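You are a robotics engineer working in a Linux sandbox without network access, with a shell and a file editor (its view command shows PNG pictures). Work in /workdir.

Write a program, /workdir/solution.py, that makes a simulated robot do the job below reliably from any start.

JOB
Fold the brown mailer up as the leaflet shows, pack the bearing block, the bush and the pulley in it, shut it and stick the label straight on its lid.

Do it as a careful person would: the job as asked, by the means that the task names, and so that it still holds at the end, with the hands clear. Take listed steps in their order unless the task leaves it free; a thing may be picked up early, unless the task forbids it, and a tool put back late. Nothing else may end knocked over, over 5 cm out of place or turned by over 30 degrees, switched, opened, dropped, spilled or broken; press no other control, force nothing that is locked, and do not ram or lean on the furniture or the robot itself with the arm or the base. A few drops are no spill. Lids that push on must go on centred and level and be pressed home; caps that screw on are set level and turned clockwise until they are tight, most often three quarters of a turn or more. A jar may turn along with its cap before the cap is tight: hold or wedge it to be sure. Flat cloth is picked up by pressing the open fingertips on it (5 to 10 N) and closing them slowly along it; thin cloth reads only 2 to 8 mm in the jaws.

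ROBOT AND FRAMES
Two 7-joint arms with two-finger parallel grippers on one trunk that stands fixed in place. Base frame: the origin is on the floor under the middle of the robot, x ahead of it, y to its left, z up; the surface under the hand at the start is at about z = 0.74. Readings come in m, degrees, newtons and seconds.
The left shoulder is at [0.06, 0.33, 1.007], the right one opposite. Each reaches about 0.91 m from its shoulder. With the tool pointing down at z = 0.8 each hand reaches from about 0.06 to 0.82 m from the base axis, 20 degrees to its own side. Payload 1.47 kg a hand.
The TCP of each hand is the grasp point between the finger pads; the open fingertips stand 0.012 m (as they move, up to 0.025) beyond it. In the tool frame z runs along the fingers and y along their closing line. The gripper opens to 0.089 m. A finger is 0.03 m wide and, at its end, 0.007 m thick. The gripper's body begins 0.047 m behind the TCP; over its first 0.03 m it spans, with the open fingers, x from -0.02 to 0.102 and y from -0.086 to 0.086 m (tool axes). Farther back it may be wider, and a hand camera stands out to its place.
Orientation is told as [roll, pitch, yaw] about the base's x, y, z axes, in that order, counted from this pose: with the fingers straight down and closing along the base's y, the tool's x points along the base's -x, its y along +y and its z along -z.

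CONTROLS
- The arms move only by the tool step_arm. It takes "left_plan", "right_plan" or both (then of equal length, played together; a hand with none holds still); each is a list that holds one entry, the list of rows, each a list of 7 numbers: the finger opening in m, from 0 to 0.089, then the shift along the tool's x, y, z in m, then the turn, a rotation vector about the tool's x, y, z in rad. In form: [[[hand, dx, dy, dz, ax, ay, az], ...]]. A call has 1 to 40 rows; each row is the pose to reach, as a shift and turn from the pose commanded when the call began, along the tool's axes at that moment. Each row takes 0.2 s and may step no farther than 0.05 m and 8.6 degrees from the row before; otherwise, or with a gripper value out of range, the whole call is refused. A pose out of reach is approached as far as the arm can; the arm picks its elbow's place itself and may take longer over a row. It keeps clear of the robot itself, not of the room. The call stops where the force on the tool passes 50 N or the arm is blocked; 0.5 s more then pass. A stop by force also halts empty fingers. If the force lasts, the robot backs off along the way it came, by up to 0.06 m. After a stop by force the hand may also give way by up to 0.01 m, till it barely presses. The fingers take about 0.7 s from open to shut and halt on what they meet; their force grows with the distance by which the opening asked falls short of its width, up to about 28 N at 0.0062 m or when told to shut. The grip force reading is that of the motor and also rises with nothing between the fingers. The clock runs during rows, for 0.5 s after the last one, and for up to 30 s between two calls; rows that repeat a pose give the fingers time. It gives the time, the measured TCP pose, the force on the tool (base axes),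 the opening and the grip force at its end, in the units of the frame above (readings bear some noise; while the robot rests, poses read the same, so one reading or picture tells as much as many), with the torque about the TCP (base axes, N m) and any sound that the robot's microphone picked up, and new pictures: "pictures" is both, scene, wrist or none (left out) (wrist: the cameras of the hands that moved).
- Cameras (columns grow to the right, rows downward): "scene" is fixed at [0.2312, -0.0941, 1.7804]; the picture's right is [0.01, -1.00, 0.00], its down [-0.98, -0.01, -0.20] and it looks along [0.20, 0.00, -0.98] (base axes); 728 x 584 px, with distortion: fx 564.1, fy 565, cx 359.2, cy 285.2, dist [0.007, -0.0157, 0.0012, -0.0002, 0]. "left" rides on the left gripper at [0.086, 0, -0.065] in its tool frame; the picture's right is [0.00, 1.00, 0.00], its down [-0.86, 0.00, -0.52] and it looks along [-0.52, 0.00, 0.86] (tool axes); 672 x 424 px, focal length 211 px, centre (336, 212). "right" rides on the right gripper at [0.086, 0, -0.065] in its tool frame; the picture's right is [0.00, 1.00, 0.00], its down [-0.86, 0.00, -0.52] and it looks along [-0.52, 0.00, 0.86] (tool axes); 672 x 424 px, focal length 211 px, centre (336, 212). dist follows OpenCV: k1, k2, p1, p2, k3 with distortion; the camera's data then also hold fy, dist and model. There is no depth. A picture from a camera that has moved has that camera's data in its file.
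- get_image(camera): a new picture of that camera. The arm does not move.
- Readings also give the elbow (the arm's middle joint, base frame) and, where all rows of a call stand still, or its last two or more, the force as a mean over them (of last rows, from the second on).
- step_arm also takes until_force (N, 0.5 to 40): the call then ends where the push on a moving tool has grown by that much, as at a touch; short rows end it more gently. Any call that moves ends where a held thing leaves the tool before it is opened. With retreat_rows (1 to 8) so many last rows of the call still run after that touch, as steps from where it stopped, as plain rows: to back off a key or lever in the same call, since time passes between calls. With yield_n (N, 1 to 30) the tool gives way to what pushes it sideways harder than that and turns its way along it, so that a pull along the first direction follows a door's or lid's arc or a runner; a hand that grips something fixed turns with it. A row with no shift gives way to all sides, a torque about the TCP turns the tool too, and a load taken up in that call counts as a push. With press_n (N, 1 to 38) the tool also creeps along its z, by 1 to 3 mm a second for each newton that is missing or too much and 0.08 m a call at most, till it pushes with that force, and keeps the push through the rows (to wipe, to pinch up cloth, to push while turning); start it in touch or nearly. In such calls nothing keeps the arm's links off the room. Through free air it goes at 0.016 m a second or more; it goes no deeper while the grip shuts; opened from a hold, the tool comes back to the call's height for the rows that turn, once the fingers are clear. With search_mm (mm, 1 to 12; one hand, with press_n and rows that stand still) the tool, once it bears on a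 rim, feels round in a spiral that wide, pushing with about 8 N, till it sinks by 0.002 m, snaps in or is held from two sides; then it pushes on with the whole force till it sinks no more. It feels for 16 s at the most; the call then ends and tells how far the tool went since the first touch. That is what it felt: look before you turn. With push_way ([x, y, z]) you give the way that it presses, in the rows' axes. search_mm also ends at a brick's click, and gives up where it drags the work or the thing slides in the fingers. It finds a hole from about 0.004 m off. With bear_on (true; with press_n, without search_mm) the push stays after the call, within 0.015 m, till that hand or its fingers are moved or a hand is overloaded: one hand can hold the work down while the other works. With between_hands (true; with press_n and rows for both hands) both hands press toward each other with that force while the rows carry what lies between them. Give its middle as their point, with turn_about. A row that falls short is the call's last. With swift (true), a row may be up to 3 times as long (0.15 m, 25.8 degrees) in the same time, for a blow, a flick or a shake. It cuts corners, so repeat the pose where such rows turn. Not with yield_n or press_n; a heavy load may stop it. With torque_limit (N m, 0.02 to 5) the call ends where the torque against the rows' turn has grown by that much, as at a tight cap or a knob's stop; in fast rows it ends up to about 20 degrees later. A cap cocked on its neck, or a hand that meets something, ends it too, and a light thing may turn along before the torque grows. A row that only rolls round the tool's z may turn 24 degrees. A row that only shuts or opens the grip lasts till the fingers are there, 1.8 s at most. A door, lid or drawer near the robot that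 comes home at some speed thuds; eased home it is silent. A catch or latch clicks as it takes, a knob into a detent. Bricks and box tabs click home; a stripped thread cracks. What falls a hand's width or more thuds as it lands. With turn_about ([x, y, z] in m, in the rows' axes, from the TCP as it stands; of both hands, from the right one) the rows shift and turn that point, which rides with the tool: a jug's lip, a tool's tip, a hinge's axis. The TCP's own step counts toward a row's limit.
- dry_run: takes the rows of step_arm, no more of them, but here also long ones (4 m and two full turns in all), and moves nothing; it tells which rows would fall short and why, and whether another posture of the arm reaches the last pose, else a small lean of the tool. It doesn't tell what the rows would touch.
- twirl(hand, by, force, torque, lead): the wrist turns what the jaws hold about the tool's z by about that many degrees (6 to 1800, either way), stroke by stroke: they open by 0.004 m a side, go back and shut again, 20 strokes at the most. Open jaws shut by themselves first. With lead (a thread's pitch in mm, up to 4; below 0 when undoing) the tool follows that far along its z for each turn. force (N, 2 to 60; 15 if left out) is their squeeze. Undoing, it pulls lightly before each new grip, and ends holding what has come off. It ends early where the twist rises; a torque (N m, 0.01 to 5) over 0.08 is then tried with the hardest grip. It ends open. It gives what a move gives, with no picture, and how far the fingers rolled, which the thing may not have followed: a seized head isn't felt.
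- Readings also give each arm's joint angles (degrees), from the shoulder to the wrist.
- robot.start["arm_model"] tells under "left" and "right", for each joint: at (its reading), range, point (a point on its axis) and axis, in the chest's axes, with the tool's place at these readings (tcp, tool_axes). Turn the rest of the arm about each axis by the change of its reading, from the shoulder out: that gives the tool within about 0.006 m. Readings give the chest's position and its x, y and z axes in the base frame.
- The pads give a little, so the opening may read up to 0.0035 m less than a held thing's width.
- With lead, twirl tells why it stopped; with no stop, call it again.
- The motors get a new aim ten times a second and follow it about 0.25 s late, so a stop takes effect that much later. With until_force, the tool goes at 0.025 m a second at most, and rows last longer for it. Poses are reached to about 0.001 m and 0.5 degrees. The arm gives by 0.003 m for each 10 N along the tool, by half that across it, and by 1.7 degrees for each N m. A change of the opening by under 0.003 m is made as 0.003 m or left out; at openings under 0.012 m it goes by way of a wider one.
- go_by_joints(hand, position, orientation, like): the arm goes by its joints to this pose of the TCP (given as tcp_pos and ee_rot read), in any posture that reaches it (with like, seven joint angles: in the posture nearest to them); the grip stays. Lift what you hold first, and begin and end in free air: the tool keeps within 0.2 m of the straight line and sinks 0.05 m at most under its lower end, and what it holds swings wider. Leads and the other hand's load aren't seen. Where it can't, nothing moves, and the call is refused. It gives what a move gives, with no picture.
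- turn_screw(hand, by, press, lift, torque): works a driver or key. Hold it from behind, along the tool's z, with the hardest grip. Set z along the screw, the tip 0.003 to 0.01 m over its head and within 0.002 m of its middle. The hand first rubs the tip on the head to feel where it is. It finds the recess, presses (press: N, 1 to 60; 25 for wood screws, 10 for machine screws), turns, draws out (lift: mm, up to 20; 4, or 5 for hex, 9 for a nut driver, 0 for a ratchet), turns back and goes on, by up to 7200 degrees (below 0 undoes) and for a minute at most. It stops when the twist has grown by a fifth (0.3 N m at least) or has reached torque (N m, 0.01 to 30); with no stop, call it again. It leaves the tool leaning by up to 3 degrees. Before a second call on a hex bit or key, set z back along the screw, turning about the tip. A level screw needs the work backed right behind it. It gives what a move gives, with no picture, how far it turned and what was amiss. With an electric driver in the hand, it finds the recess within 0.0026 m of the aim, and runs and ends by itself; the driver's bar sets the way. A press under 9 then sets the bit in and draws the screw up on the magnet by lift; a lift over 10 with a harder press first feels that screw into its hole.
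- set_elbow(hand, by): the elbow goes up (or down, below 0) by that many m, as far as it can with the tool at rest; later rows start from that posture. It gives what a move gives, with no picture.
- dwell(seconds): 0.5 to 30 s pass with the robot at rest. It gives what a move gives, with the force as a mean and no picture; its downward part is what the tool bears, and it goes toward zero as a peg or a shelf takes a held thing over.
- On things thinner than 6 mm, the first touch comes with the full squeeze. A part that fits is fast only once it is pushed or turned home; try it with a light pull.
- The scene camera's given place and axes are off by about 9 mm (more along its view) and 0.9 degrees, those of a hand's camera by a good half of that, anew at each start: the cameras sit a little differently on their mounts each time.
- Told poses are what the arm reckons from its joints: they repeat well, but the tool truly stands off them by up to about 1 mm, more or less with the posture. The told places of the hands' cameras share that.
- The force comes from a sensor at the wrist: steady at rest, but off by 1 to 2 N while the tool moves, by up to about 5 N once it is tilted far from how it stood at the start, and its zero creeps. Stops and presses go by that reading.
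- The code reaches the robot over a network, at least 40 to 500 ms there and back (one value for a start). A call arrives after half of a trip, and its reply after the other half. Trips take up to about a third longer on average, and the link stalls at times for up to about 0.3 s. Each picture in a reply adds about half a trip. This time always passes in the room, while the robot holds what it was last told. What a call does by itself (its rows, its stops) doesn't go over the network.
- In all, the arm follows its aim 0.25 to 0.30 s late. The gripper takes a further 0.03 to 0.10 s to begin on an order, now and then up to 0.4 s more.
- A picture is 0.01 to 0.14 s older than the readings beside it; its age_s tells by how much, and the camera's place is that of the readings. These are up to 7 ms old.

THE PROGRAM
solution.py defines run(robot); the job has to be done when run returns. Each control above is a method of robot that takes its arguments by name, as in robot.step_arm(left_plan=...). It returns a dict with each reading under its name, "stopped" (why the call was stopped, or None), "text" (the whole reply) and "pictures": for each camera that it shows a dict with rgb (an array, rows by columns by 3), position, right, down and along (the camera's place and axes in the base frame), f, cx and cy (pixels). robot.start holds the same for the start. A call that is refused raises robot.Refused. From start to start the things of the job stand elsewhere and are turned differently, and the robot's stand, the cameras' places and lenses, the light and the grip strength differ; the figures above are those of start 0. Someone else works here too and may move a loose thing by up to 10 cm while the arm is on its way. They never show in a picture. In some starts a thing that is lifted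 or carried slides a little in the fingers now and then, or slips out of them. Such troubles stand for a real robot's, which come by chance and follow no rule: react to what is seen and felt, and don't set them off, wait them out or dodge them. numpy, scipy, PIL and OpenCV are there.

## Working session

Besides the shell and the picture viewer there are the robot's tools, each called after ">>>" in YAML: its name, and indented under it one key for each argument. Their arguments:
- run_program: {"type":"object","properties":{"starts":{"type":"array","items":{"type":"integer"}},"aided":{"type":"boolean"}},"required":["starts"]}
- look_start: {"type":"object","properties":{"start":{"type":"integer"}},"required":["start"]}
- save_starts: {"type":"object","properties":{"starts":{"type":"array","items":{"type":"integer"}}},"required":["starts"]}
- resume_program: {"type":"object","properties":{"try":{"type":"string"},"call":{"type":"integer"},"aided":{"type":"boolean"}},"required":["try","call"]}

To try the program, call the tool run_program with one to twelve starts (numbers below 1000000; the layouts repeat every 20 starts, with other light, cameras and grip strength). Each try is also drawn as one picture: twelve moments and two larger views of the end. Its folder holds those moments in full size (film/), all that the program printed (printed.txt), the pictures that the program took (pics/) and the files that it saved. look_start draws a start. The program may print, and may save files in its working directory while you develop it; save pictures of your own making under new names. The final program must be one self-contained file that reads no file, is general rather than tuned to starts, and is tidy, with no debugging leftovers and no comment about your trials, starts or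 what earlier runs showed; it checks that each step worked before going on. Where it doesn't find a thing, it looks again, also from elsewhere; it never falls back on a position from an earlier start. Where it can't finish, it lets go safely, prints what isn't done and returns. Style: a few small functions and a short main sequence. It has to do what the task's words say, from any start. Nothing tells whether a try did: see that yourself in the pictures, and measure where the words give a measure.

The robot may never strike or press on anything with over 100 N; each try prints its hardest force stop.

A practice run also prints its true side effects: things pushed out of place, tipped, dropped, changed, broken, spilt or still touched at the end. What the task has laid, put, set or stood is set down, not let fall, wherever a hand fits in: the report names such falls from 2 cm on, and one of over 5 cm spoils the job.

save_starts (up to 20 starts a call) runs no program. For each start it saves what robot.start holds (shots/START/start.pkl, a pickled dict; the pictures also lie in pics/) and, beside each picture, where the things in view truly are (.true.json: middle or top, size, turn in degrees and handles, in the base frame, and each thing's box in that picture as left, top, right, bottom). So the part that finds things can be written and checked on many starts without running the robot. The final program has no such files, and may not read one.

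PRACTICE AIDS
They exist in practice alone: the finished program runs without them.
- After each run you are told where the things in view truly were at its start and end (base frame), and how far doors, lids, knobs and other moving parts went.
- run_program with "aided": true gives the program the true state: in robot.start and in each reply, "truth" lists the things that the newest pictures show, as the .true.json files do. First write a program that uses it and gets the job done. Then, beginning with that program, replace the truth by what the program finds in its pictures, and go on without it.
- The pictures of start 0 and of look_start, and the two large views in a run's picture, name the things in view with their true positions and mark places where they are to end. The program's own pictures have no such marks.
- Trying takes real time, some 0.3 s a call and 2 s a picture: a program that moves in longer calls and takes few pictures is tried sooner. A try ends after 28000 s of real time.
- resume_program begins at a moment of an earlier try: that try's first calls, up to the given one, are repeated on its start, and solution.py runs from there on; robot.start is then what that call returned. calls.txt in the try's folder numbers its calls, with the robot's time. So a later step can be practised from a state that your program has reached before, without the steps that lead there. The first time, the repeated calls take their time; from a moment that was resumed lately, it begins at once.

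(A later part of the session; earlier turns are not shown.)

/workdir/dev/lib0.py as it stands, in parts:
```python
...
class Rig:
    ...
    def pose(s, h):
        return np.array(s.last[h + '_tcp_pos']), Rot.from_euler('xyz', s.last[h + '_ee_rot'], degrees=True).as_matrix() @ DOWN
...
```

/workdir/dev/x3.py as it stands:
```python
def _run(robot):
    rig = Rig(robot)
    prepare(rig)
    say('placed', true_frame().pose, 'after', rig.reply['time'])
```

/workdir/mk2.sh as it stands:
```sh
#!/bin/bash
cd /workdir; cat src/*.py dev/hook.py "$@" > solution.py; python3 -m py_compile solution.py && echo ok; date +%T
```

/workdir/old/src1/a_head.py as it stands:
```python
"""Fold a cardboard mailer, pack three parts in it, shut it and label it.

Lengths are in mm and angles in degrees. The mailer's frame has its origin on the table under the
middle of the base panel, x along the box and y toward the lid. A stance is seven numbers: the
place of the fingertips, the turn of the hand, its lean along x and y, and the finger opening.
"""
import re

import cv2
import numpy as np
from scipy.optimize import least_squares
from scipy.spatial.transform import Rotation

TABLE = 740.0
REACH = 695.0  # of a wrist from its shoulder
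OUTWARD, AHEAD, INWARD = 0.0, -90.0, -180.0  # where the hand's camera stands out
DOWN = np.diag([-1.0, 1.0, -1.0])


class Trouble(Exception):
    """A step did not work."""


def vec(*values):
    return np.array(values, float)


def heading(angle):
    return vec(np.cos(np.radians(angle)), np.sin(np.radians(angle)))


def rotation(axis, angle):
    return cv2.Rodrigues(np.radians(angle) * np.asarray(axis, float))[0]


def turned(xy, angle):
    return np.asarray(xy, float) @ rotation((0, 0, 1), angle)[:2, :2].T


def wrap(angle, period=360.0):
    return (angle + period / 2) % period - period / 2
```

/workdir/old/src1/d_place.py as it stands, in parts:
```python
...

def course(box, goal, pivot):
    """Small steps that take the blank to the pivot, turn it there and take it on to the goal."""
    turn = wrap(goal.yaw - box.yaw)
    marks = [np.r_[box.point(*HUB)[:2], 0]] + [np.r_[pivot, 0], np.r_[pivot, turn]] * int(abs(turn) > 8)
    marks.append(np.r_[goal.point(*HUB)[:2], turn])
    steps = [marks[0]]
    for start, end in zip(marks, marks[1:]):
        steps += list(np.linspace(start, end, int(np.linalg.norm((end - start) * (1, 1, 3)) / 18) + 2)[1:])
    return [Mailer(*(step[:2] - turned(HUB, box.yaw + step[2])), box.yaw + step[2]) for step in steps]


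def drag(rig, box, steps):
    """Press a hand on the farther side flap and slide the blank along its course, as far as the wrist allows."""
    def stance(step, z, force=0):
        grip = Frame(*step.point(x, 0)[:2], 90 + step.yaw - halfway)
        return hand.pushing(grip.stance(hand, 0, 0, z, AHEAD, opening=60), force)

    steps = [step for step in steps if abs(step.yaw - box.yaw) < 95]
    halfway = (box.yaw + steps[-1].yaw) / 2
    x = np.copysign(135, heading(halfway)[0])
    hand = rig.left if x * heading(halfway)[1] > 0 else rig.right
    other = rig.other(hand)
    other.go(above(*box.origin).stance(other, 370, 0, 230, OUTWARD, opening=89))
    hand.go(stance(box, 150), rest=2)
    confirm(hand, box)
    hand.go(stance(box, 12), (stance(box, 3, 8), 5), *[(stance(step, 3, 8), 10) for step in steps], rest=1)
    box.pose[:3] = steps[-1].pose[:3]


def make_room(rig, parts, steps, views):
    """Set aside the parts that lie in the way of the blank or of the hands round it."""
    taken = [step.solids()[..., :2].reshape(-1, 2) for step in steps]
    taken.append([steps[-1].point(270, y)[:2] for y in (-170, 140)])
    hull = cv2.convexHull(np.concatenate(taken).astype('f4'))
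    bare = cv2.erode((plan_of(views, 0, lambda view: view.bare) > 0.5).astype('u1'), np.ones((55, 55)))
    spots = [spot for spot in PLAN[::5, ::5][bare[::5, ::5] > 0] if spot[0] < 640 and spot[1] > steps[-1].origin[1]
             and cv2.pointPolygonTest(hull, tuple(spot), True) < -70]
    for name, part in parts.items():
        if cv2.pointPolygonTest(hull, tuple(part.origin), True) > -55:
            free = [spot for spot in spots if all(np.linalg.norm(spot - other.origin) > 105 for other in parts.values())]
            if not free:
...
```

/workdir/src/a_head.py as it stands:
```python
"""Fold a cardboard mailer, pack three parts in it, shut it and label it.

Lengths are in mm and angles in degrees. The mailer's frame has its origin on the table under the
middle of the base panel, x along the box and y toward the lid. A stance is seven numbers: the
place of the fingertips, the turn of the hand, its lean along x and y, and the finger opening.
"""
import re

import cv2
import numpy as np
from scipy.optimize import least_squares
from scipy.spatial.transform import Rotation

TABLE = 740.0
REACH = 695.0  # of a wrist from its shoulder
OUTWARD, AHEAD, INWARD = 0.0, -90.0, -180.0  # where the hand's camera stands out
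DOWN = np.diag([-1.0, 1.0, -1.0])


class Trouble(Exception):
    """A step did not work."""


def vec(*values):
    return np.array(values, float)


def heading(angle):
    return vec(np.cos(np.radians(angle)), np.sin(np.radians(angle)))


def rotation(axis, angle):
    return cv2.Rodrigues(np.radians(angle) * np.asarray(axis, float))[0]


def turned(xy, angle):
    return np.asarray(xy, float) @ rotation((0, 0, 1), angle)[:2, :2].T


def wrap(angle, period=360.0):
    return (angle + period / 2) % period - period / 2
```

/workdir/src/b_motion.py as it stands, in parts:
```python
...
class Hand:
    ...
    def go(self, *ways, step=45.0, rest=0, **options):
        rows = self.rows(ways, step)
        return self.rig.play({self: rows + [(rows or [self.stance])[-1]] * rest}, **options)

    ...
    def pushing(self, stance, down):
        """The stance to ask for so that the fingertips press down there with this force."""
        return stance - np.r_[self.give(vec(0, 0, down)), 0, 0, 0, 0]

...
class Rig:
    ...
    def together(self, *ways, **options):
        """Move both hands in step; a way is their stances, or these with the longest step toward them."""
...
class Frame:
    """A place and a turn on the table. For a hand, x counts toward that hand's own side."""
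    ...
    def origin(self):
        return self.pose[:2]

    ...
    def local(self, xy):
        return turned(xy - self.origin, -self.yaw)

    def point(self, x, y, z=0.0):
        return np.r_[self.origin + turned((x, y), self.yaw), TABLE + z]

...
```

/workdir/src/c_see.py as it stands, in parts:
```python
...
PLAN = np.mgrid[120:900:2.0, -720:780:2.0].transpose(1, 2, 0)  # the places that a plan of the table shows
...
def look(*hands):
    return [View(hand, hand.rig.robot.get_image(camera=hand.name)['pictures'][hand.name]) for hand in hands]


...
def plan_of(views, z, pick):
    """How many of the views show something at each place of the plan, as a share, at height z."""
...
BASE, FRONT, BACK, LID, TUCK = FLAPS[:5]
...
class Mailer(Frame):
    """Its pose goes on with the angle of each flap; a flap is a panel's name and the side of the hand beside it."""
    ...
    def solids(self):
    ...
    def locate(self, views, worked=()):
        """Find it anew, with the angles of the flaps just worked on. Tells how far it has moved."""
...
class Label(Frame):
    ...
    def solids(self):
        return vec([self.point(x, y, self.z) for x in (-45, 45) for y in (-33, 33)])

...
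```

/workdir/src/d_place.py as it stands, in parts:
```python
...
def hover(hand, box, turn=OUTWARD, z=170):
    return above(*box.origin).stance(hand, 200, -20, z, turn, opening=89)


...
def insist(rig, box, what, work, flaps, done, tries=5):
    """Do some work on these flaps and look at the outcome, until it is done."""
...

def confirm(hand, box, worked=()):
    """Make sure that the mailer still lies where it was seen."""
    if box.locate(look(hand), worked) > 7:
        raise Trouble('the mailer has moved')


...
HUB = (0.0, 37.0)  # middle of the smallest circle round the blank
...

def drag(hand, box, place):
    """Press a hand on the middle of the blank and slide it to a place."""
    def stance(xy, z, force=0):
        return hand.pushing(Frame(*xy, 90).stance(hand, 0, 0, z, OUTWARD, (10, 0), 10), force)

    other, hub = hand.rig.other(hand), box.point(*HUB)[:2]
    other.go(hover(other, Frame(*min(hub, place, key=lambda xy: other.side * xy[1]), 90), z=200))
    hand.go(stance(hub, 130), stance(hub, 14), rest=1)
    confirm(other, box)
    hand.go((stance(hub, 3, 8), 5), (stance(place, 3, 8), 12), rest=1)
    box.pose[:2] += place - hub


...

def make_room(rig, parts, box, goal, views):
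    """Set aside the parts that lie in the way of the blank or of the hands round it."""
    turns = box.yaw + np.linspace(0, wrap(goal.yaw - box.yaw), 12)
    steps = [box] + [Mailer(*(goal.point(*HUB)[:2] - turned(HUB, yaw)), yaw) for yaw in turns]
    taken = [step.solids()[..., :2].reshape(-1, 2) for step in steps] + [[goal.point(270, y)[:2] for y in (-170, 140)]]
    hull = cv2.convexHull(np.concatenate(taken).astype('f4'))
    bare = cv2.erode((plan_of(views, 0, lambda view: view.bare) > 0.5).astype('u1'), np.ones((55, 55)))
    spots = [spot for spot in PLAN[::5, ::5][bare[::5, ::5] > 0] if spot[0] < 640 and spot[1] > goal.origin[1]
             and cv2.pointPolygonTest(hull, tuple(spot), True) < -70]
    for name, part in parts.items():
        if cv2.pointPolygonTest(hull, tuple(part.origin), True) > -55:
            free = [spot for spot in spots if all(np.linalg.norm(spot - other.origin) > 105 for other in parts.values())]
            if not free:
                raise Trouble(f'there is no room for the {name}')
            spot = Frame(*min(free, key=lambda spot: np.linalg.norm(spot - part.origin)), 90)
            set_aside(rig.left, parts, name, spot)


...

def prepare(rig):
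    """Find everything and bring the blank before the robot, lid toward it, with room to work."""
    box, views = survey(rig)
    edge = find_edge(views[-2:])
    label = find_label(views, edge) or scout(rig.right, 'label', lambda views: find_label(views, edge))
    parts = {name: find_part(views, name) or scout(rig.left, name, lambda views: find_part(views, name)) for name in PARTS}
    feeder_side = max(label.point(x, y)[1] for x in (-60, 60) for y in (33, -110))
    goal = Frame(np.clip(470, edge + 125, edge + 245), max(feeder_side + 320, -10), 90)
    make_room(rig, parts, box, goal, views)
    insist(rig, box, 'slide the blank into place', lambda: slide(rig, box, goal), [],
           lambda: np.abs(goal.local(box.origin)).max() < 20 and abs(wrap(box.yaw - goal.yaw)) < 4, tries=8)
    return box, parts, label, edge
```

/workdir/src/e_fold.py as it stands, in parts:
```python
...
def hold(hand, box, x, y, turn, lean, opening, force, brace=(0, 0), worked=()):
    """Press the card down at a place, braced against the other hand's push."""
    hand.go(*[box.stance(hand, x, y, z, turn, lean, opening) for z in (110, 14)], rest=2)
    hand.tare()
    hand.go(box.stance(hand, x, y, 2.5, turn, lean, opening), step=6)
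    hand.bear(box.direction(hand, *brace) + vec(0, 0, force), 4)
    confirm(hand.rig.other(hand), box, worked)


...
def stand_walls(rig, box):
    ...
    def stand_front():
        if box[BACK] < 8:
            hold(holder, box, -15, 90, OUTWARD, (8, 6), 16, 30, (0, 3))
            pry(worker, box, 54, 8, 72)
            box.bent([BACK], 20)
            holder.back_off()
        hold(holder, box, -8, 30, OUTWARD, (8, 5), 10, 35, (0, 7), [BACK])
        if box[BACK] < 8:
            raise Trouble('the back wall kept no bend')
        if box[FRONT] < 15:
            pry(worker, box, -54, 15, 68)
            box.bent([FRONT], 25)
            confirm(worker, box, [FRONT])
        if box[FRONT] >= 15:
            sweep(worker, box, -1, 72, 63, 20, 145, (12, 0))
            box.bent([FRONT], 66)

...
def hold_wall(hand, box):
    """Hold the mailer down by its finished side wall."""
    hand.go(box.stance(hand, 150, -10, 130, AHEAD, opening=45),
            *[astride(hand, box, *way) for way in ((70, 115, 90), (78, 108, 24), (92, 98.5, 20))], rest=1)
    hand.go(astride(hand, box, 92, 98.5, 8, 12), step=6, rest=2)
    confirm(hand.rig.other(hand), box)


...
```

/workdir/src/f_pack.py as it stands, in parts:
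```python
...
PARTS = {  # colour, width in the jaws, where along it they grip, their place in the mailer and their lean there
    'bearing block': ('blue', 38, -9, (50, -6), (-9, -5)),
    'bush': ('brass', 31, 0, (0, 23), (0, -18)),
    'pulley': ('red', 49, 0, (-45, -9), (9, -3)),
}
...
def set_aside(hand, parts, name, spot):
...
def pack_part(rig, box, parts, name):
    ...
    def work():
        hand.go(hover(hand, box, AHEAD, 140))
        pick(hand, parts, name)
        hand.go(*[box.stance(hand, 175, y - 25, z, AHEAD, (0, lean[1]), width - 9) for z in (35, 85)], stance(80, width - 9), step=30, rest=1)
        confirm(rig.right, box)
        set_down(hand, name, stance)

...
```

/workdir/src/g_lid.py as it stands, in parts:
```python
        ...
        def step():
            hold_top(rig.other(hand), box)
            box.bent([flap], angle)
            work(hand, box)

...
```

```bash
cd /workdir; python3 - <<'E'
s=open('src/d_place.py').read()
a=s.index('def drag('); b=s.index('def prepare(')
s=s[:a]+'''def course(box, goal, pivot):
    """Small steps that take the blank to the pivot, turn it there and take it on to the goal."""
    turn = wrap(goal.yaw - box.yaw)
    marks = [np.r_[box.point(*HUB)[:2], 0]] + [np.r_[pivot, 0], np.r_[pivot, turn]] * int(abs(turn) > 15)
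    marks.append(np.r_[goal.point(*HUB)[:2], turn])
    steps = [marks[0]]
    for start, end in zip(marks, marks[1:]):
        steps += list(np.linspace(start, end, int(np.linalg.norm((end - start) * (1, 1, 3)) / 9) + 2)[1:])
    return [Mailer(*(step[:2] - turned(HUB, box.yaw + step[2])), box.yaw + step[2]) for step in steps]


def drag(rig, box, place):
    """Press a hand on the middle of the blank and draw it toward a place."""
    def stance(xy, z, force=0):
        return hand.pushing(Frame(*xy, 90).stance(hand, 0, 0, z, AHEAD, opening=40), force)

    hub = box.point(*HUB)[:2]
    hand, other = sorted(rig.hands, key=lambda hand: hand.side * hub[1])[::-1][::-1]
    other.go(hover(other, Frame(*min(hub, place, key=lambda xy: other.side * xy[1]), 90), z=200))
    hand.go(stance(hub, 130), stance(hub, 14), rest=1)
    confirm(box, other)
    hand.go((stance(hub, 3, 10), 5), (stance(place, 3, 10), 12), rest=1)
    box.pose[:2] += 0.8 * (place - hub)


def slide(rig, box, steps, pivot, edge):
    """Take the blank along its course as far as one grip allows.

    The closed hands stand in opposite corners between an ear and a side flap, lower where these hang over the table's edge.
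    """
    way = np.copysign(1, steps[-1].yaw - box.yaw)
    flip = 180 * (abs(wrap(box.yaw - 90 - 20 * way)) > 90)

    def corners(step, gap=0.0, z=0.5):
        frame = Frame(*step.origin, step.yaw + flip)
        stances = {hand: frame.stance(hand, 154 + gap, hand.side * way * (72 + gap), z, AHEAD, (-12, 0)) for hand in rig.hands}
        return {hand: stance - vec(0, 0, np.interp(edge - stance[0], (30, 80), (0, 3)), 0, 0, 0, 0) for hand, stance in stances.items()}

    def at_ease(step):
        wrists = [stance[:2] + 4.3 * stance[4:6] - hand.shoulder for hand, stance in corners(step).items()]
        leans = [np.hypot(*stance[4:6]) for stance in corners(step).values()]
        return max(leans) < 17 and way * wrap(step.yaw + flip - 90) < 118

    steps = list(takewhile(at_ease, steps))
    if len(steps) < 2:
        return drag(rig, box, pivot)
    rig.together(corners(box, 12, 130), corners(box, 12, 14))
    confirm(box, *rig.hands)
    rig.together((corners(box, 12), 4), (corners(box), 4), *[corners(step) for step in steps], corners(steps[-1], 4, 3))
    box.pose[:3] = steps[-1].pose[:3]


def make_room(rig, parts, steps, views):
    """Set aside the parts that lie in the way of the blank or of the hands round it."""
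    taken = [step.solids()[..., :2].reshape(-1, 2) for step in steps]
    taken.append([steps[-1].point(270, y)[:2] for y in (-170, 140)])
    hull = cv2.convexHull(np.concatenate(taken).astype('f4'))
    bare = cv2.erode((plan_of(views, 0, lambda view: view.bare) > 0.5).astype('u1'), np.ones((55, 55)))
    spots = [spot for spot in PLAN[::5, ::5][bare[::5, ::5] > 0] if spot[0] < 640 and spot[1] > steps[-1].origin[1]
             and cv2.pointPolygonTest(hull, tuple(spot), True) < -70]
    for name, part in parts.items():
        if cv2.pointPolygonTest(hull, tuple(part.origin), True) > -55:
            free = [spot for spot in spots if all(np.linalg.norm(spot - other.origin) > 105 for other in parts.values())]
            if not free:
                raise Trouble(f'there is no room for the {name}')
            spot = Frame(*min(free, key=lambda spot: np.linalg.norm(spot - part.origin)), 90)
            set_aside(rig.left, parts, name, spot)


'''+s[b:]
s=s.replace("        wrists = [stance[:2] + 4.3 * stance[4:6] - hand.shoulder for hand, stance in corners(step).items()]\n","").replace("[::-1][::-1]","")
s=s.replace("""    make_room(rig, parts, box, goal, views)
    insist(rig, box, 'slide the blank into place', lambda: slide(rig, box, goal), [],
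           lambda: np.abs(goal.local(box.origin)).max() < 20 and abs(wrap(box.yaw - goal.yaw)) < 4, tries=8)""","""    pivot = vec(np.clip(420, edge + 70, edge + 205), max(feeder_side + 270, 0))
    make_room(rig, parts, course(box, goal, pivot), views)
    insist(rig, box, 'slide the blank into place', lambda: slide(rig, box, course(box, goal, pivot), pivot, edge), [],
           lambda: np.abs(goal.local(box.origin)).max() < 15 and abs(wrap(box.yaw - goal.yaw)) < 4, tries=8)""")
s=s.replace('''def confirm(hand, box, worked=()):
    """Make sure that the mailer still lies where it was seen."""
    if box.locate(look(hand), worked) > 7:''','''def confirm(box, *hands, worked=()):
    """Make sure that the mailer still lies where it was seen."""
    if box.locate(look(*hands), worked) > 7:''')
open('src/d_place.py','w').write(s)
import re
for f in ('e_fold','f_pack','g_lid'):
    t=open(f'src/{f}.py').read()
    t=t.replace("confirm(hand.rig.other(hand), box, worked)","confirm(box, hand.rig.other(hand), worked=worked)").replace("confirm(hand.rig.other(hand), box)","confirm(box, hand.rig.other(hand))").replace("confirm(worker, box, [FRONT])","confirm(box, worker, worked=[FRONT])").replace("confirm(rig.right, box)","confirm(box, rig.right)")
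    open(f'src/{f}.py','w').write(t)
t=open('src/a_head.py').read().replace("import re\n","import re\nfrom itertools import takewhile\n"); open('src/a_head.py','w').write(t)
E
grep -n "confirm(" src/*.py; ./mk2.sh dev/x3.py
cat > t6.py <<'E'
import json,glob,numpy as np
exec(open('/tmp/all.py').read())
for st in range(20):
    T={}
    for f in glob.glob(f'shots/{st}/pics/*.true.json'):
        t=json.load(open(f))
        for x in (t if isinstance(t,list) else t.get('things',t)): T[x['name']]=x
    m=T['brown mailer']; l=T.get('label'); 
    print(st, (1000*np.array(m['centre'][:2])).round(), m['yaw'], 'label', l and (1000*np.array(l['centre'][:2])).round(), l and l['yaw'], [ (1000*np.array(T[n]['centre'][:2])).astype(int).tolist() for n in PARTS if n in T])
E
cat src/*.py > /tmp/all.py; python3 t6.py
```

```text
src/d_place.py:50:def confirm(box, *hands, worked=()):
src/d_place.py:110:    confirm(box, other)
src/d_place.py:136:    confirm(box, *rig.hands)
src/e_fold.py:11:    confirm(box, hand.rig.other(hand), worked=worked)
src/e_fold.py:90:            confirm(box, worker, worked=[FRONT])
src/e_fold.py:201:    confirm(box, hand.rig.other(hand))
src/f_pack.py:100:        confirm(box, rig.right)
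src/g_lid.py:12:    confirm(box, hand.rig.other(hand))
ok
13:04:59
0 [572. -72.] 42.0 label [ 547. -437.] -103.0 [[329, 185], [418, 240], [518, 296]]
1 [484. -53.] 29.0 label [ 542. -422.] -76.0 [[358, 299], [582, 371], [556, 282]]
2 [572.   9.] 157.0 label [ 603. -288.] -111.0 [[687, 416], [480, 245], [708, 242]]
3 [386. -68.] -94.0 label [ 448. -363.] -109.0 [[295, 192], [443, 233], [587, 106]]
4 [404. 135.] -104.0 label [ 559. -231.] -73.0 [[618, 259], [514, 471], [353, 366]]
5 [485. -12.] -73.0 label [ 573. -361.] -52.0 [[387, 309], [554, 287], [643, 234]]
6 [453.  35.] -140.0 label [ 443. -448.] -106.0 [[381, 260], [471, 285], [623, 231]]
7 [413. 143.] -58.0 label [ 407. -296.] -68.0 [[470, 550], [340, 579], [451, 467]]
8 [ 448. -140.] -103.0 label [ 522. -477.] -80.0 [[615, 338], [685, 202], [569, 95]]
9 [481. -18.] 7.0 label [ 310. -226.] -118.0 [[335, 265], [349, 419], [576, 288]]
10 [510. -21.] -50.0 label [ 432. -435.] -96.0 [[502, 297], [575, 398], [629, 259]]
11 [422.   1.] -145.0 label [ 469. -401.] -66.0 [[544, 201], [281, 262], [616, 336]]
12 [482. -31.] -120.0 label [ 448. -394.] -55.0 [[622, 339], [578, 216], [433, 304]]
13 [539.   3.] 87.0 label [ 331. -193.] -116.0 [[393, 309], [334, 391], [440, 409]]
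14 [552.  94.] -175.0 label [ 389. -309.] -108.0 [[454, 525], [461, 366], [339, 305]]
15 [573. 140.] -176.0 label [ 417. -259.] -124.0 [[442, 297], [389, 485], [536, 415]]
16 [513.  27.] 136.0 label [ 416. -360.] -90.0 [[321, 324], [435, 433], [582, 345]]
17 [473.  22.] -86.0 label [ 515. -321.] -123.0 [[496, 302], [608, 188], [346, 290]]
18 [490. -35.] -7.0 label [ 507. -349.] -120.0 [[387, 312], [370, 204], [563, 298]]
19 [647. -42.] 120.0 label [ 595. -381.] -84.0 [[566, 269], [539, 378], [692, 225]]
```

>>> run_program:
  starts: [5,19,15,8]
  aided: true

```text
start 5: the program ran to its end; ended at 204 s after 86 calls; force stops 0; side effects: none; picture: runs/084_start5/film.png
truly, at the start (base frame, m): brown mailer middle [0.485, -0.012, 0.741], turned -73.0 degrees; bearing block middle [0.387, 0.309, 0.748], turned -117.0 degrees; brown mailer inside top [0.489, -0.011, 0.743], turned -73.0 degrees; bush middle [0.554, 0.287, 0.748], turned 137.0 degrees; pulley middle [0.643, 0.234, 0.748], turned -88.0 degrees; label middle [0.573, -0.361, 0.815], turned -52.0 degrees; label feeder middle [0.612, -0.33, 0.777], turned -52.0 degrees; brown mailer right inner wall middle [0.543, -0.203, 0.741], turned to 0.0 degrees (shut 90.0, open 0.0); brown mailer right wall top middle [0.533, -0.17, 0.741], turned to 0.0 degrees (shut 90.0, open 0.0); brown mailer right back ear middle [0.6, -0.102, 0.741], turned to 0.0 degrees (shut 90.0, open 0.0); brown mailer right outer wall middle [0.523, -0.137, 0.741], turned to -0.0 degrees (shut 90.0, open 0.0); brown mailer right lid wing middle [0.679, -0.069, 0.741], turned to 0.0 degrees (shut 90.0, open 0.0); brown mailer right front ear middle [0.439, -0.15, 0.741], turned to -0.0 degrees (shut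 90.0, open 0.0); brown mailer back wall middle [0.567, 0.012, 0.741], turned to -0.0 degrees (shut 90.0, open 0.0); brown mailer left inner wall middle [0.427, 0.178, 0.741], turned to 0.0 degrees (shut 90.0, open 0.0); brown mailer lid middle [0.647, 0.037, 0.741], turned to -0.0 degrees (shut 90.0, open 0.0)
truly, at the end (base frame, m): brown mailer middle [0.475, 0.079, 0.742], turned 88.0 degrees; bearing block middle [0.395, 0.44, 0.748], turned 180.0 degrees; brown mailer inside top [0.471, 0.079, 0.743], turned 88.0 degrees; bush middle [0.55, 0.42, 0.748], turned 136.0 degrees; label middle [0.573, -0.361, 0.815], turned -52.0 degrees; brown mailer right inner wall middle [0.481, 0.278, 0.742], turned to 0.1 degrees (shut 90.0, open 0.0); brown mailer left inner wall middle [0.468, -0.12, 0.742], turned to 0.1 degrees (shut 90.0, open 0.0); brown mailer right wall top middle [0.48, 0.244, 0.742], turned to 0.2 degrees (shut 90.0, open 0.0); brown mailer left wall top middle [0.469, -0.086, 0.742], turned to -0.1 degrees (shut 90.0, open 0.0); brown mailer right outer wall middle [0.479, 0.209, 0.742], turned to 0.0 degrees (shut 90.0, open 0.0); brown mailer left outer wall middle [0.47, -0.051, 0.742], turned to 0.0 degrees (shut 90.0, open 0.0); brown mailer left front ear middle [0.555, -0.043, 0.742], turned to 0.0 degrees (shut 90.0, open 0.0); brown mailer right front ear middle [0.562, 0.195, 0.742], turned to 0.0 degrees (shut 90.0, open 0.0); brown mailer right back ear middle [0.394, 0.2, 0.742], turned to 0.5 degrees (shut 90.0, open 0.0); brown mailer left back ear middle [0.387, -0.037, 0.742], turned to 0.0 degrees (shut 90.0, open 0.0); brown mailer right lid wing middle [0.309, 0.194, 0.742], turned to 0.4 degrees (shut 90.0, open 0.0)
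truly, parts that move: brown mailer right inner wall turns from 90 (shut) to 0 (open) degrees: 0 at the start, 0 to 0.1 on the way, 0.1 at the end; brown mailer right wall top turns from 90 (shut) to 0 (open) degrees: 0 at the start, -0.1 to 0.3 on the way, 0.2 at the end; brown mailer right back ear turns from 90 (shut) to 0 (open) degrees: 0 at the start, 0 to 0.5 on the way, 0.5 at the end; brown mailer right outer wall turns from 90 (shut) to 0 (open) degrees: -0 at the start, -0 to 0.1 on the way, 0 at the end; brown mailer right lid wing turns from 90 (shut) to 0 (open) degrees: 0 at the start, 0 to 0.4 on the way, 0.4 at the end; brown mailer right front ear turns from 90 (shut) to 0 (open) degrees: -0 at the start, -0 to 0.5 on the way, 0 at the end; brown mailer back wall turns from 90 (shut) to 0 (open) degrees: -0 at the start, -0 to -0 on the way, -0 at the end; brown mailer left inner wall turns from 90 (shut) to 0 (open) degrees: 0 at the start, -1.1 to 0.3 on the way, 0.1 at the end
survey err [-1.3 -0.4] 0.1 [0.9, 0.84, 0.81, 0.78, 0.83, 0.87] [2.2 3.2 3.3 0.2 0.1 0.1] [-0.9  2.1 -7.9  0.2  0.  -0.1]
placed [475.   79.   88.3] after 202.3
steps intplac@39 end@86
label [-436.9 -111.1] yaw 40 [0.815, 0.816]

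start 19: the program ran to its end; ended at 115 s after 54 calls; force stops 0; side effects: none; picture: runs/084_start19/film.png
truly, at the start (base frame, m): brown mailer middle [0.647, -0.042, 0.741], turned 120.0 degrees; bearing block middle [0.566, 0.269, 0.748], turned 114.0 degrees; brown mailer inside top [0.644, -0.044, 0.743], turned 120.0 degrees; bush middle [0.539, 0.378, 0.748], turned 115.0 degrees; pulley middle [0.692, 0.225, 0.748], turned -62.0 degrees; label middle [0.595, -0.381, 0.815], turned -84.0 degrees; brown mailer lid middle [0.5, -0.126, 0.741], turned to -0.0 degrees (shut 90.0, open 0.0); brown mailer tuck flap middle [0.431, -0.166, 0.741], turned to -0.0 degrees (shut 90.0, open 0.0); brown mailer right lid wing middle [0.445, -0.031, 0.741], turned to 0.0 degrees (shut 90.0, open 0.0); brown mailer back wall middle [0.573, -0.085, 0.741], turned to -0.0 degrees (shut 90.0, open 0.0); brown mailer right back ear middle [0.515, 0.019, 0.741], turned to 0.0 degrees (shut 90.0, open 0.0); brown mailer left lid wing middle [0.555, -0.222, 0.741], turned to 0.0 degrees (shut 90.0, open 0.0); brown mailer right inner wall middle [0.549, 0.131, 0.741], turned to 0.0 degrees (shut 90.0, open 0.0); brown mailer left back ear middle [0.633, -0.187, 0.741], turned to 0.0 degrees (shut 90.0, open 0.0); brown mailer right wall top middle [0.566, 0.101, 0.741], turned to 0.0 degrees (shut 90.0, open 0.0); brown mailer right outer wall middle [0.583, 0.071, 0.741], turned to -0.0 degrees (shut 90.0, open 0.0)
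truly, at the end (base frame, m): brown mailer middle [0.541, -0.003, 0.742], turned 94.0 degrees; bearing block middle [0.633, 0.44, 0.748], turned 180.0 degrees; brown mailer inside top [0.537, -0.003, 0.743], turned 94.0 degrees; bush middle [0.539, 0.378, 0.748], turned 115.0 degrees; pulley middle [0.522, 0.48, 0.748], turned -62.0 degrees; brown mailer left inner wall middle [0.554, -0.202, 0.742], turned to 0.0 degrees (shut 90.0, open 0.0); brown mailer left wall top middle [0.551, -0.167, 0.742], turned to 0.2 degrees (shut 90.0, open 0.0); brown mailer right inner wall middle [0.528, 0.196, 0.742], turned to 0.1 degrees (shut 90.0, open 0.0); brown mailer right wall top middle [0.53, 0.162, 0.742], turned to -0.1 degrees (shut 90.0, open 0.0); brown mailer left outer wall middle [0.549, -0.133, 0.742], turned to -0.0 degrees (shut 90.0, open 0.0); brown mailer right outer wall middle [0.532, 0.127, 0.742], turned to 0.0 degrees (shut 90.0, open 0.0); brown mailer right front ear middle [0.617, 0.121, 0.742], turned to 0.0 degrees (shut 90.0, open 0.0); brown mailer left back ear middle [0.464, -0.127, 0.742], turned to 0.5 degrees (shut 90.0, open 0.0); brown mailer left front ear middle [0.632, -0.116, 0.742], turned to -0.0 degrees (shut 90.0, open 0.0); brown mailer right back ear middle [0.449, 0.11, 0.742], turned to 0.3 degrees (shut 90.0, open 0.0); label feeder middle [0.645, -0.376, 0.777], turned -84.0 degrees
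truly, parts that move: brown mailer lid turns from 90 (shut) to 0 (open) degrees: -0 at the start, -0 to -0 on the way, 0 at the end; brown mailer tuck flap turns from 90 (shut) to 0 (open) degrees: -0 at the start, -0 to -0 on the way, -0 at the end; brown mailer right lid wing turns from 90 (shut) to 0 (open) degrees: 0 at the start, 0 to 0.1 on the way, 0.1 at the end; brown mailer back wall turns from 90 (shut) to 0 (open) degrees: -0 at the start, -0 to 0.1 on the way, 0 at the end; brown mailer right back ear turns from 90 (shut) to 0 (open) degrees: 0 at the start, 0 to 0.3 on the way, 0.3 at the end; brown mailer left lid wing turns from 90 (shut) to 0 (open) degrees: 0 at the start, 0 to 0.3 on the way, 0.3 at the end; brown mailer right inner wall turns from 90 (shut) to 0 (open) degrees: 0 at the start, 0 to 0.1 on the way, 0.1 at the end; brown mailer left back ear turns from 90 (shut) to 0 (open) degrees: 0 at the start, 0 to 0.5 on the way, 0.5 at the end
survey err [ 0.1 -0.4] -0.4 [0.67, 0.7, 0.76, 0.67, 0.83, 0.74] [  5.3   4.9 -12.4   0.3  -0.1  -0.1] [-5.7 -4.4  3.4  0.  -0.4  0.2]
placed [541.  -3.  94.] after 113.8
steps intplac@28 end@54
label [-380.8  -27.5] yaw 2 [0.815, 0.816]

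start 15: the program ran to its end; ended at 165 s after 75 calls; force stops 0; side effects: none; picture: runs/084_start15/film.png
truly, at the start (base frame, m): brown mailer middle [0.573, 0.14, 0.741], turned -176.0 degrees; bearing block middle [0.442, 0.297, 0.748], turned 139.0 degrees; brown mailer inside top [0.573, 0.136, 0.743], turned -176.0 degrees; bush middle [0.389, 0.485, 0.748], turned -39.0 degrees; pulley middle [0.536, 0.415, 0.748], turned -47.0 degrees; label middle [0.417, -0.259, 0.815], turned -124.0 degrees; brown mailer right front ear middle [0.448, 0.215, 0.741], turned to -0.0 degrees (shut 90.0, open 0.0); brown mailer right lid wing middle [0.475, -0.037, 0.741], turned to 0.0 degrees (shut 90.0, open 0.0); brown mailer front wall middle [0.567, 0.225, 0.741], turned to 0.0 degrees (shut 90.0, open 0.0); brown mailer right back ear middle [0.461, 0.048, 0.741], turned to 0.0 degrees (shut 90.0, open 0.0); brown mailer lid middle [0.585, -0.029, 0.741], turned to -0.0 degrees (shut 90.0, open 0.0); brown mailer back wall middle [0.579, 0.055, 0.741], turned to -0.0 degrees (shut 90.0, open 0.0); brown mailer tuck flap middle [0.591, -0.109, 0.741], turned to -0.0 degrees (shut 90.0, open 0.0); brown mailer right outer wall middle [0.443, 0.131, 0.741], turned to -0.0 degrees (shut 90.0, open 0.0); brown mailer right wall top middle [0.409, 0.128, 0.741], turned to 0.0 degrees (shut 90.0, open 0.0); brown mailer right inner wall middle [0.374, 0.126, 0.741], turned to 0.0 degrees (shut 90.0, open 0.0)
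truly, at the end (base frame, m): brown mailer middle [0.477, 0.115, 0.742], turned 93.0 degrees; bearing block middle [0.493, 0.52, 0.748], turned 180.0 degrees; brown mailer inside top [0.473, 0.115, 0.743], turned 93.0 degrees; bush middle [0.389, 0.485, 0.748], turned -39.0 degrees; pulley middle [0.632, 0.47, 0.748], turned -17.0 degrees; label middle [0.417, -0.259, 0.815], turned -124.0 degrees; brown mailer left inner wall middle [0.488, -0.084, 0.742], turned to -0.0 degrees (shut 90.0, open 0.0); brown mailer right inner wall middle [0.466, 0.314, 0.742], turned to 0.1 degrees (shut 90.0, open 0.0); brown mailer left wall top middle [0.486, -0.05, 0.742], turned to 0.4 degrees (shut 90.0, open 0.0); brown mailer right wall top middle [0.468, 0.28, 0.742], turned to -0.1 degrees (shut 90.0, open 0.0); brown mailer left outer wall middle [0.484, -0.015, 0.742], turned to -0.0 degrees (shut 90.0, open 0.0); brown mailer right outer wall middle [0.47, 0.245, 0.742], turned to 0.0 degrees (shut 90.0, open 0.0); brown mailer left front ear middle [0.568, 0.001, 0.742], turned to -0.0 degrees (shut 90.0, open 0.0); brown mailer right front ear middle [0.555, 0.238, 0.742], turned to 0.0 degrees (shut 90.0, open 0.0); brown mailer left back ear middle [0.4, -0.008, 0.742], turned to 0.1 degrees (shut 90.0, open 0.0); brown mailer right back ear middle [0.387, 0.229, 0.742], turned to 0.1 degrees (shut 90.0, open 0.0)
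truly, parts that move: brown mailer right front ear turns from 90 (shut) to 0 (open) degrees: -0 at the start, -0 to -0 on the way, 0 at the end; brown mailer right lid wing turns from 90 (shut) to 0 (open) degrees: 0 at the start, 0 to 0 on the way, 0 at the end; brown mailer front wall turns from 90 (shut) to 0 (open) degrees: 0 at the start, 0 to 0.1 on the way, 0.1 at the end; brown mailer right back ear turns from 90 (shut) to 0 (open) degrees: 0 at the start, 0 to 0.1 on the way, 0.1 at the end; brown mailer lid turns from 90 (shut) to 0 (open) degrees: -0 at the start, -0 to -0 on the way, 0 at the end; brown mailer back wall turns from 90 (shut) to 0 (open) degrees: -0 at the start, -0 to -0 on the way, 0 at the end; brown mailer tuck flap turns from 90 (shut) to 0 (open) degrees: -0 at the start, -0 to -0 on the way, 0 at the end; brown mailer right outer wall turns from 90 (shut) to 0 (open) degrees: -0 at the start, -0 to 0.1 on the way, 0 at the end
survey err [0.4 0.2] 0.3 [0.84, 0.88, 0.88, 0.87, 0.85, 0.9] [-2.  -1.9 -2.4 -0.3 -0.3 -0.2] [-2.5  1.3  5.3 -0.7 -0.4  0. ]
placed [477.  115.   93.4] after 163.8
steps intplac@28 end@75
label [-369.7   82.3] yaw -37 [0.815, 0.816]

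start 8: the program ran to its end; ended at 146 s after 57 calls; force stops 0; side effects: none; picture: runs/084_start8/film.png
truly, at the start (base frame, m): brown mailer middle [0.448, -0.14, 0.741], turned -103.0 degrees; bearing block middle [0.615, 0.338, 0.748], turned 77.0 degrees; brown mailer inside top [0.452, -0.141, 0.743], turned -103.0 degrees; bush middle [0.685, 0.202, 0.748], turned -19.0 degrees; pulley middle [0.569, 0.095, 0.748], turned -25.0 degrees; label middle [0.522, -0.477, 0.815], turned -80.0 degrees; brown mailer right back ear middle [0.503, -0.275, 0.741], turned to 0.0 degrees (shut 90.0, open 0.0); brown mailer right lid wing middle [0.588, -0.286, 0.741], turned to 0.0 degrees (shut 90.0, open 0.0); label feeder middle [0.571, -0.468, 0.777], turned -80.0 degrees; brown mailer right wall top middle [0.41, -0.301, 0.741], turned to 0.0 degrees (shut 90.0, open 0.0); brown mailer right outer wall middle [0.418, -0.267, 0.741], turned to -0.0 degrees (shut 90.0, open 0.0); brown mailer right inner wall middle [0.402, -0.334, 0.741], turned to 0.0 degrees (shut 90.0, open 0.0); brown mailer back wall middle [0.531, -0.16, 0.741], turned to -0.0 degrees (shut 90.0, open 0.0); brown mailer lid middle [0.613, -0.179, 0.741], turned to -0.0 degrees (shut 90.0, open 0.0); brown mailer right front ear middle [0.339, -0.237, 0.741], turned to -0.0 degrees (shut 90.0, open 0.0); brown mailer tuck flap middle [0.691, -0.197, 0.741], turned to -0.0 degrees (shut 90.0, open 0.0)
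truly, at the end (base frame, m): brown mailer middle [0.463, -0.009, 0.742], turned 88.0 degrees; bearing block middle [0.615, 0.338, 0.748], turned 77.0 degrees; brown mailer inside top [0.459, -0.009, 0.743], turned 88.0 degrees; bush middle [0.51, 0.339, 0.748], turned -18.0 degrees; pulley middle [0.404, 0.339, 0.748], turned -24.0 degrees; brown mailer right inner wall middle [0.469, 0.19, 0.742], turned to 0.5 degrees (shut 90.0, open 0.0); brown mailer left inner wall middle [0.458, -0.208, 0.742], turned to 0.0 degrees (shut 90.0, open 0.0); brown mailer right wall top middle [0.468, 0.156, 0.742], turned to 0.4 degrees (shut 90.0, open 0.0); brown mailer left wall top middle [0.459, -0.174, 0.742], turned to 0.1 degrees (shut 90.0, open 0.0); brown mailer right outer wall middle [0.467, 0.121, 0.742], turned to -0.0 degrees (shut 90.0, open 0.0); brown mailer left outer wall middle [0.46, -0.139, 0.742], turned to -0.0 degrees (shut 90.0, open 0.0); brown mailer left front ear middle [0.544, -0.13, 0.742], turned to -0.0 degrees (shut 90.0, open 0.0); brown mailer right front ear middle [0.551, 0.107, 0.742], turned to 0.0 degrees (shut 90.0, open 0.0); brown mailer right back ear middle [0.383, 0.112, 0.742], turned to -0.0 degrees (shut 90.0, open 0.0); brown mailer left back ear middle [0.376, -0.125, 0.742], turned to 0.1 degrees (shut 90.0, open 0.0); brown mailer front wall middle [0.549, -0.011, 0.742], turned to 0.0 degrees (shut 90.0, open 0.0)
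truly, parts that move: brown mailer right back ear turns from 90 (shut) to 0 (open) degrees: 0 at the start, -0.3 to 1.2 on the way, -0 at the end; brown mailer right lid wing turns from 90 (shut) to 0 (open) degrees: 0 at the start, 0 to 1.3 on the way, 1.3 at the end; brown mailer right wall top turns from 90 (shut) to 0 (open) degrees: 0 at the start, 0 to 0.4 on the way, 0.4 at the end; brown mailer right outer wall turns from 90 (shut) to 0 (open) degrees: -0 at the start, -2.3 to -0 on the way, -0 at the end; brown mailer right inner wall turns from 90 (shut) to 0 (open) degrees: 0 at the start, 0 to 0.5 on the way, 0.5 at the end; brown mailer back wall turns from 90 (shut) to 0 (open) degrees: -0 at the start, -0.1 to -0 on the way, -0 at the end; brown mailer lid turns from 90 (shut) to 0 (open) degrees: -0 at the start, -0 to 0.1 on the way, 0 at the end; brown mailer right front ear turns from 90 (shut) to 0 (open) degrees: -0 at the start, -2.3 to -0 on the way, 0 at the end
survey err [-1.3  0.7] -0.1 [0.78, 0.85, 0.72, 0.73, 0.9, 0.76] [-0.6  3.7  4.8 -0.8 -0.1  0.6] [ 3.9  3.4  1.7 -0.   0.4  0.5]
31 t=60 LOOK confirm<slide [0.8, 0.16] BAD at [ 448.  -140.  -103.3] tilt 0 err [ 0.9 -2.6 -0.1] 
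41 t=96 LOOK confirm<slide [0.78, 0.0] BAD at [395.  -22.  175.4] tilt 0 err [ 1.5 -3.8 -0.6] 
placed [463.   -9.   88.3] after 144.0
steps intplac@28 end@57
label [-466.  -73.] yaw 12 [0.815, 0.816]
```

```bash
cd /workdir; for s in 5 19 15 8; do echo == $s; awk '/=====/{c++} c==1' runs/084_start$s/log.txt | grep -E "LOOK|slide<prepare . tip [^]]*\] -?[0-9]\." | cut -c1-150; done
```

```text
== 5
42 t=78 LOOK confirm<slide [0.45, 0.68]  at [485.  -12.  -73.2] tilt 0 err [ 0.5 -1.5 -0. ] 
44 t=94 slide<prepare l tip [ -60.9 -213.6] 2.4 err [ 0.7 -0.6 -0.2] F [0.1 0.1] 0.3 op 0.0 q3 -2 q7 152 
44 t=94 slide<prepare r tip [-27.9 125.2] 3.8 err [-0.2 -1.  -0.7] F [0.4 0.2] -0.1 op 0.0 q3 38 q7 -59 
49 t=104 LOOK inspect<prepare [0.74, 0.91]  at [455.   19.   10.4] tilt 0 err [ 0.2  0.1 -0.2] 
52 t=113 LOOK confirm<slide [0.0, 0.67]  at [455.   19.   10.4] tilt 0 err [-0.  -1.2 -0.2] 
53 t=120 slide<prepare l tip [-195.8    0.6] 2.4 err [ 0.2 -0.5 -0.2] F [-0.  -0.2] -0.6 op 0.0 q3 -6 q7 151 
53 t=120 slide<prepare r tip [-150.3  -48.6] 3.9 err [ 0.9 -0.8 -0.5] F [-0.  0.] 0.2 op 0.0 q3 42 q7 -57 
58 t=131 LOOK inspect<prepare [0.7, 0.73]  at [451.   -4.   26.8] tilt 0 err [-0.   1.1 -0.1] 
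61 t=139 LOOK confirm<slide [0.72, 0.0]  at [451.   -4.   26.8] tilt 0 err [-1.   1.7 -0. ] 
63 t=151 slide<prepare l tip [191.9 165.8] 3.6 err [-0.1  0.  -0.8] F [-0.  -0.1] 0.4 op 0.0 q3 -28 q7 16 
63 t=151 slide<prepare r tip [ 86.8 -47.9] 4.2 err [ 0.6 -0.1 -0.2] F [ 0.3 -0.8] -0.2 op 0.0 q3 50 q7 70 
68 t=159 LOOK inspect<prepare [0.74, 0.83]  at [506.   59.   74.8] tilt 0 err [-0.4  0.7 -0.2] 
71 t=165 LOOK confirm<slide [0.63, 0.66]  at [506.   59.   74.8] tilt 0 err [-1.7  1.3 -0.4] 
72 t=174 slide<prepare l tip [178.4   7. ] 4.2 err [-0.2  0.6 -0.2] F [-0.1 -0. ] -0.3 op 0.0 q3 -29 q7 15 
72 t=174 slide<prepare r tip [166.4  68.6] 4.0 err [-0.2  0.4 -0.4] F [-0.6  0.3] -0.1 op 0.0 q3 49 q7 69 
77 t=182 LOOK inspect<prepare [0.76, 0.77]  at [489.   77.   83.1] tilt 0 err [ 0.2  0.2 -0.2] 
80 t=188 LOOK confirm<slide [0.64, 0.69]  at [489.   77.   83.1] tilt 0 err [-0.5  0.9 -0.3] 
81 t=194 slide<prepare l tip [160.5 -37.8] 3.9 err [-0.4  0.3 -0.5] F [ 0.1 -0.3] -0.1 op 0.0 q3 -32 q7 14 
81 t=194 slide<prepare r tip [171.4  73.4] 4.4 err [-0.1  0.2 -0. ] F [0.5 0. ] 0.0 op 0.0 q3 48 q7 69 
86 t=202 LOOK inspect<prepare [0.76, 0.77]  at [475.   79.   88.3] tilt 0 err [-0.1  1.1 -0.1] 
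== 19
31 t=61 LOOK confirm<drag [0.72]  at [647.  -42.  119.9] tilt 0 err [-0.2  0.4 -0.5] 
36 t=72 LOOK inspect<prepare [0.74, 0.63]  at [542.   -1.  118.1] tilt 0 err [-0.  -0.2 -0.2] 
39 t=79 LOOK confirm<slide [0.16, 0.71]  at [542.   -1.  118.1] tilt 0 err [ 1.2  0.5 -0.3] 
40 t=87 slide<prepare l tip [187.5  -4.7] 4.4 err [ 0.2 -0.7 -0. ] F [-0.   0.4] -0.2 op 0.0 q3 -6 q7 39 
40 t=87 slide<prepare r tip [162.7   9.6] 4.2 err [-0.4  0.3 -0.2] F [-0.4  0.7] 0.1 op 0.0 q3 -2 q7 31 
45 t=95 LOOK inspect<prepare [0.84, 0.68]  at [548.  -7. 101.] tilt 0 err [0.7 0.4 0. ] 
48 t=100 LOOK confirm<slide [0.68, 0.48]  at [548.  -7. 101.] tilt 0 err [-0.6  1.2 -0. ] 
49 t=106 slide<prepare l tip [188.7  55.1] 4.3 err [-0.3  0.1 -0.1] F [-0.3 -0.4] -0.5 op 0.0 q3 -6 q7 39 
49 t=106 slide<prepare r tip [150.5 -33.6] 4.2 err [ 0.4  0.6 -0.2] F [0.4 0.8] -0.3 op 0.0 q3 -3 q7 30 
54 t=114 LOOK inspect<prepare [0.75, 0.67]  at [541.  -3.  94.] tilt 0 err [ 0.8  0.6 -0.5] 
== 15
31 t=52 LOOK confirm<slide [0.72, 0.35]  at [ 573.  140. -176.] tilt 0 err [ 0.6 -1.1  0.2] 
32 t=62 slide<prepare l tip [-36.1  29.9] 3.8 err [ 0.4 -0.4 -0.6] F [-0.5 -0.1] 0.5 op 0.0 q3 30 q7 -71 
32 t=62 slide<prepare r tip [-313.1    7.3] 4.1 err [ 0.2 -0.2 -0.3] F [0.2 0. ] 0.2 op 0.0 q3 -6 q7 157 
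37 t=72 LOOK inspect<prepare [0.88, 0.79]  at [519.   85.  174.2] tilt 0 err [-0.8  0.2  0.1] 
40 t=80 LOOK confirm<slide [0.73, 0.31]  at [519.   85.  174.2] tilt 0 err [ 0.5 -0.4  0. ] 
41 t=88 slide<prepare l tip [-89.5 -34.7] 4.2 err [ 0.5 -0.2 -0.2] F [-0.1 -0. ] 0.3 op 0.0 q3 41 q7 -65 
41 t=88 slide<prepare r tip [-258.6   -1.3] 4.4 err [ 0.5  0.1 -0. ] F [-0.3 -0.3] 0.2 op 0.0 q3 -10 q7 156 
46 t=98 LOOK inspect<prepare [0.89, 0.83]  at [477.   89.  155.2] tilt 0 err [-0.4 -0.1 -0.2] 
49 t=105 LOOK confirm<slide [0.4, 0.73]  at [477.   89.  155.2] tilt 0 err [-0.5  0.5 -0.4] 
51 t=118 slide<prepare l tip [ 159.6 -143.4] 4.4 err [-0.   0.4 -0. ] F [-0.5 -0.6] -0.1 op 0.0 q3 104 q7 21 
51 t=118 slide<prepare r tip [112.4  76.7] 5.0 err [-0.  -0.7  0.6] F [0.  0.1] 0.0 op 0.0 q3 -18 q7 34 
57 t=127 LOOK inspect<prepare [0.9, 0.78]  at [496.  100.  103.3] tilt 0 err [-0.2 -1.2  0. ] 
60 t=133 LOOK confirm<slide [0.74, 0.78]  at [496.  100.  103.3] tilt 0 err [-0.2 -0.  -0. ] 
61 t=139 slide<prepare l tip [205.1  56.5] 4.4 err [-0.   0.2 -0. ] F [ 0.5 -0.2] -0.4 op 0.0 q3 8 q7 34 
61 t=139 slide<prepare r tip [136.8 -19. ] 4.2 err [-0.5 -0.2 -0.2] F [0.4 0.2] -0.2 op 0.0 q3 -20 q7 33 
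66 t=146 LOOK inspect<prepare [0.85, 0.79]  at [484.  108.   96.3] tilt 0 err [-0.5 -0.3  0.3] 
69 t=152 LOOK confirm<slide [0.71, 0.81]  at [484.  108.   96.3] tilt 0 err [-0.7  0.7  0.4] 
70 t=157 slide<prepare l tip [188.6  68.2] 4.7 err [0.2 0.4 0.3] F [ 0.4 -0.3] -0.4 op 0.0 q3 9 q7 35 
70 t=157 slide<prepare r tip [142.6 -46.7] 4.7 err [-0.5 -0.4  0.3] F [0.4 0. ] 0.1 op 0.0 q3 -22 q7 32 
75 t=164 LOOK inspect<prepare [0.79, 0.77]  at [477.  115.   93.4] tilt 0 err [ 0.  -0.7 -0.1] 
== 8
31 t=60 LOOK confirm<slide [0.8, 0.16] BAD at [ 448.  -140.  -103.3] tilt 0 err [ 0.9 -2.6 -0.1] 
33 t=77 slide<prepare l tip [-199.8  120.8] 4.9 err [ 0.7 -0.5  0.5] F [-0.3 -0.3] -0.7 op 0.0 q3 31 q7 -65 
33 t=77 slide<prepare r tip [ 130.4 -221.9] 2.7 err [-0.2  0.4  0.1] F [-0.2  0.1] 1.2 op 0.0 q3 -22 q7 148 
38 t=88 LOOK inspect<prepare [0.85, 0.58]  at [394.  -22.  175.4] tilt 0 err [-0.3 -0.9 -0.4] 
41 t=96 LOOK confirm<slide [0.78, 0.0] BAD at [395.  -22.  175.4] tilt 0 err [ 1.5 -3.8 -0.6] 
42 t=105 slide<prepare l tip [-210.4  -72.5] 4.4 err [ 0.7  0.5 -0. ] F [0.4 0.6] -0.9 op 0.0 q3 32 q7 -62 
42 t=105 slide<prepare r tip [-138.   -43.3] 2.6 err [0.3 0.6 0. ] F [-0.6 -0.5] -0.2 op 0.0 q3 -28 q7 145 
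47 t=116 LOOK inspect<prepare [0.77, 0.66]  at [441.   24.  152.7] tilt 0 err [ 0.1  0.2 -0.1] 
50 t=123 LOOK confirm<slide [0.0, 0.69]  at [441.   24.  152.7] tilt 0 err [ 1.   0.5 -0.2] 
51 t=134 slide<prepare l tip [ 98.2 -88.6] 4.0 err [ 0.2  0.2 -0.4] F [-0.1 -0.6] 0.0 op 0.0 q3 41 q7 58 
51 t=134 slide<prepare r tip [182.9 121.8] 4.6 err [0.1 0.5 0.2] F [ 0.7 -0.2] -0.3 op 0.0 q3 -39 q7 12 
57 t=144 LOOK inspect<prepare [0.77, 0.72]  at [463.   -9.   88.3] tilt 0 err [ 0.5 -0.  -0.2] 
```

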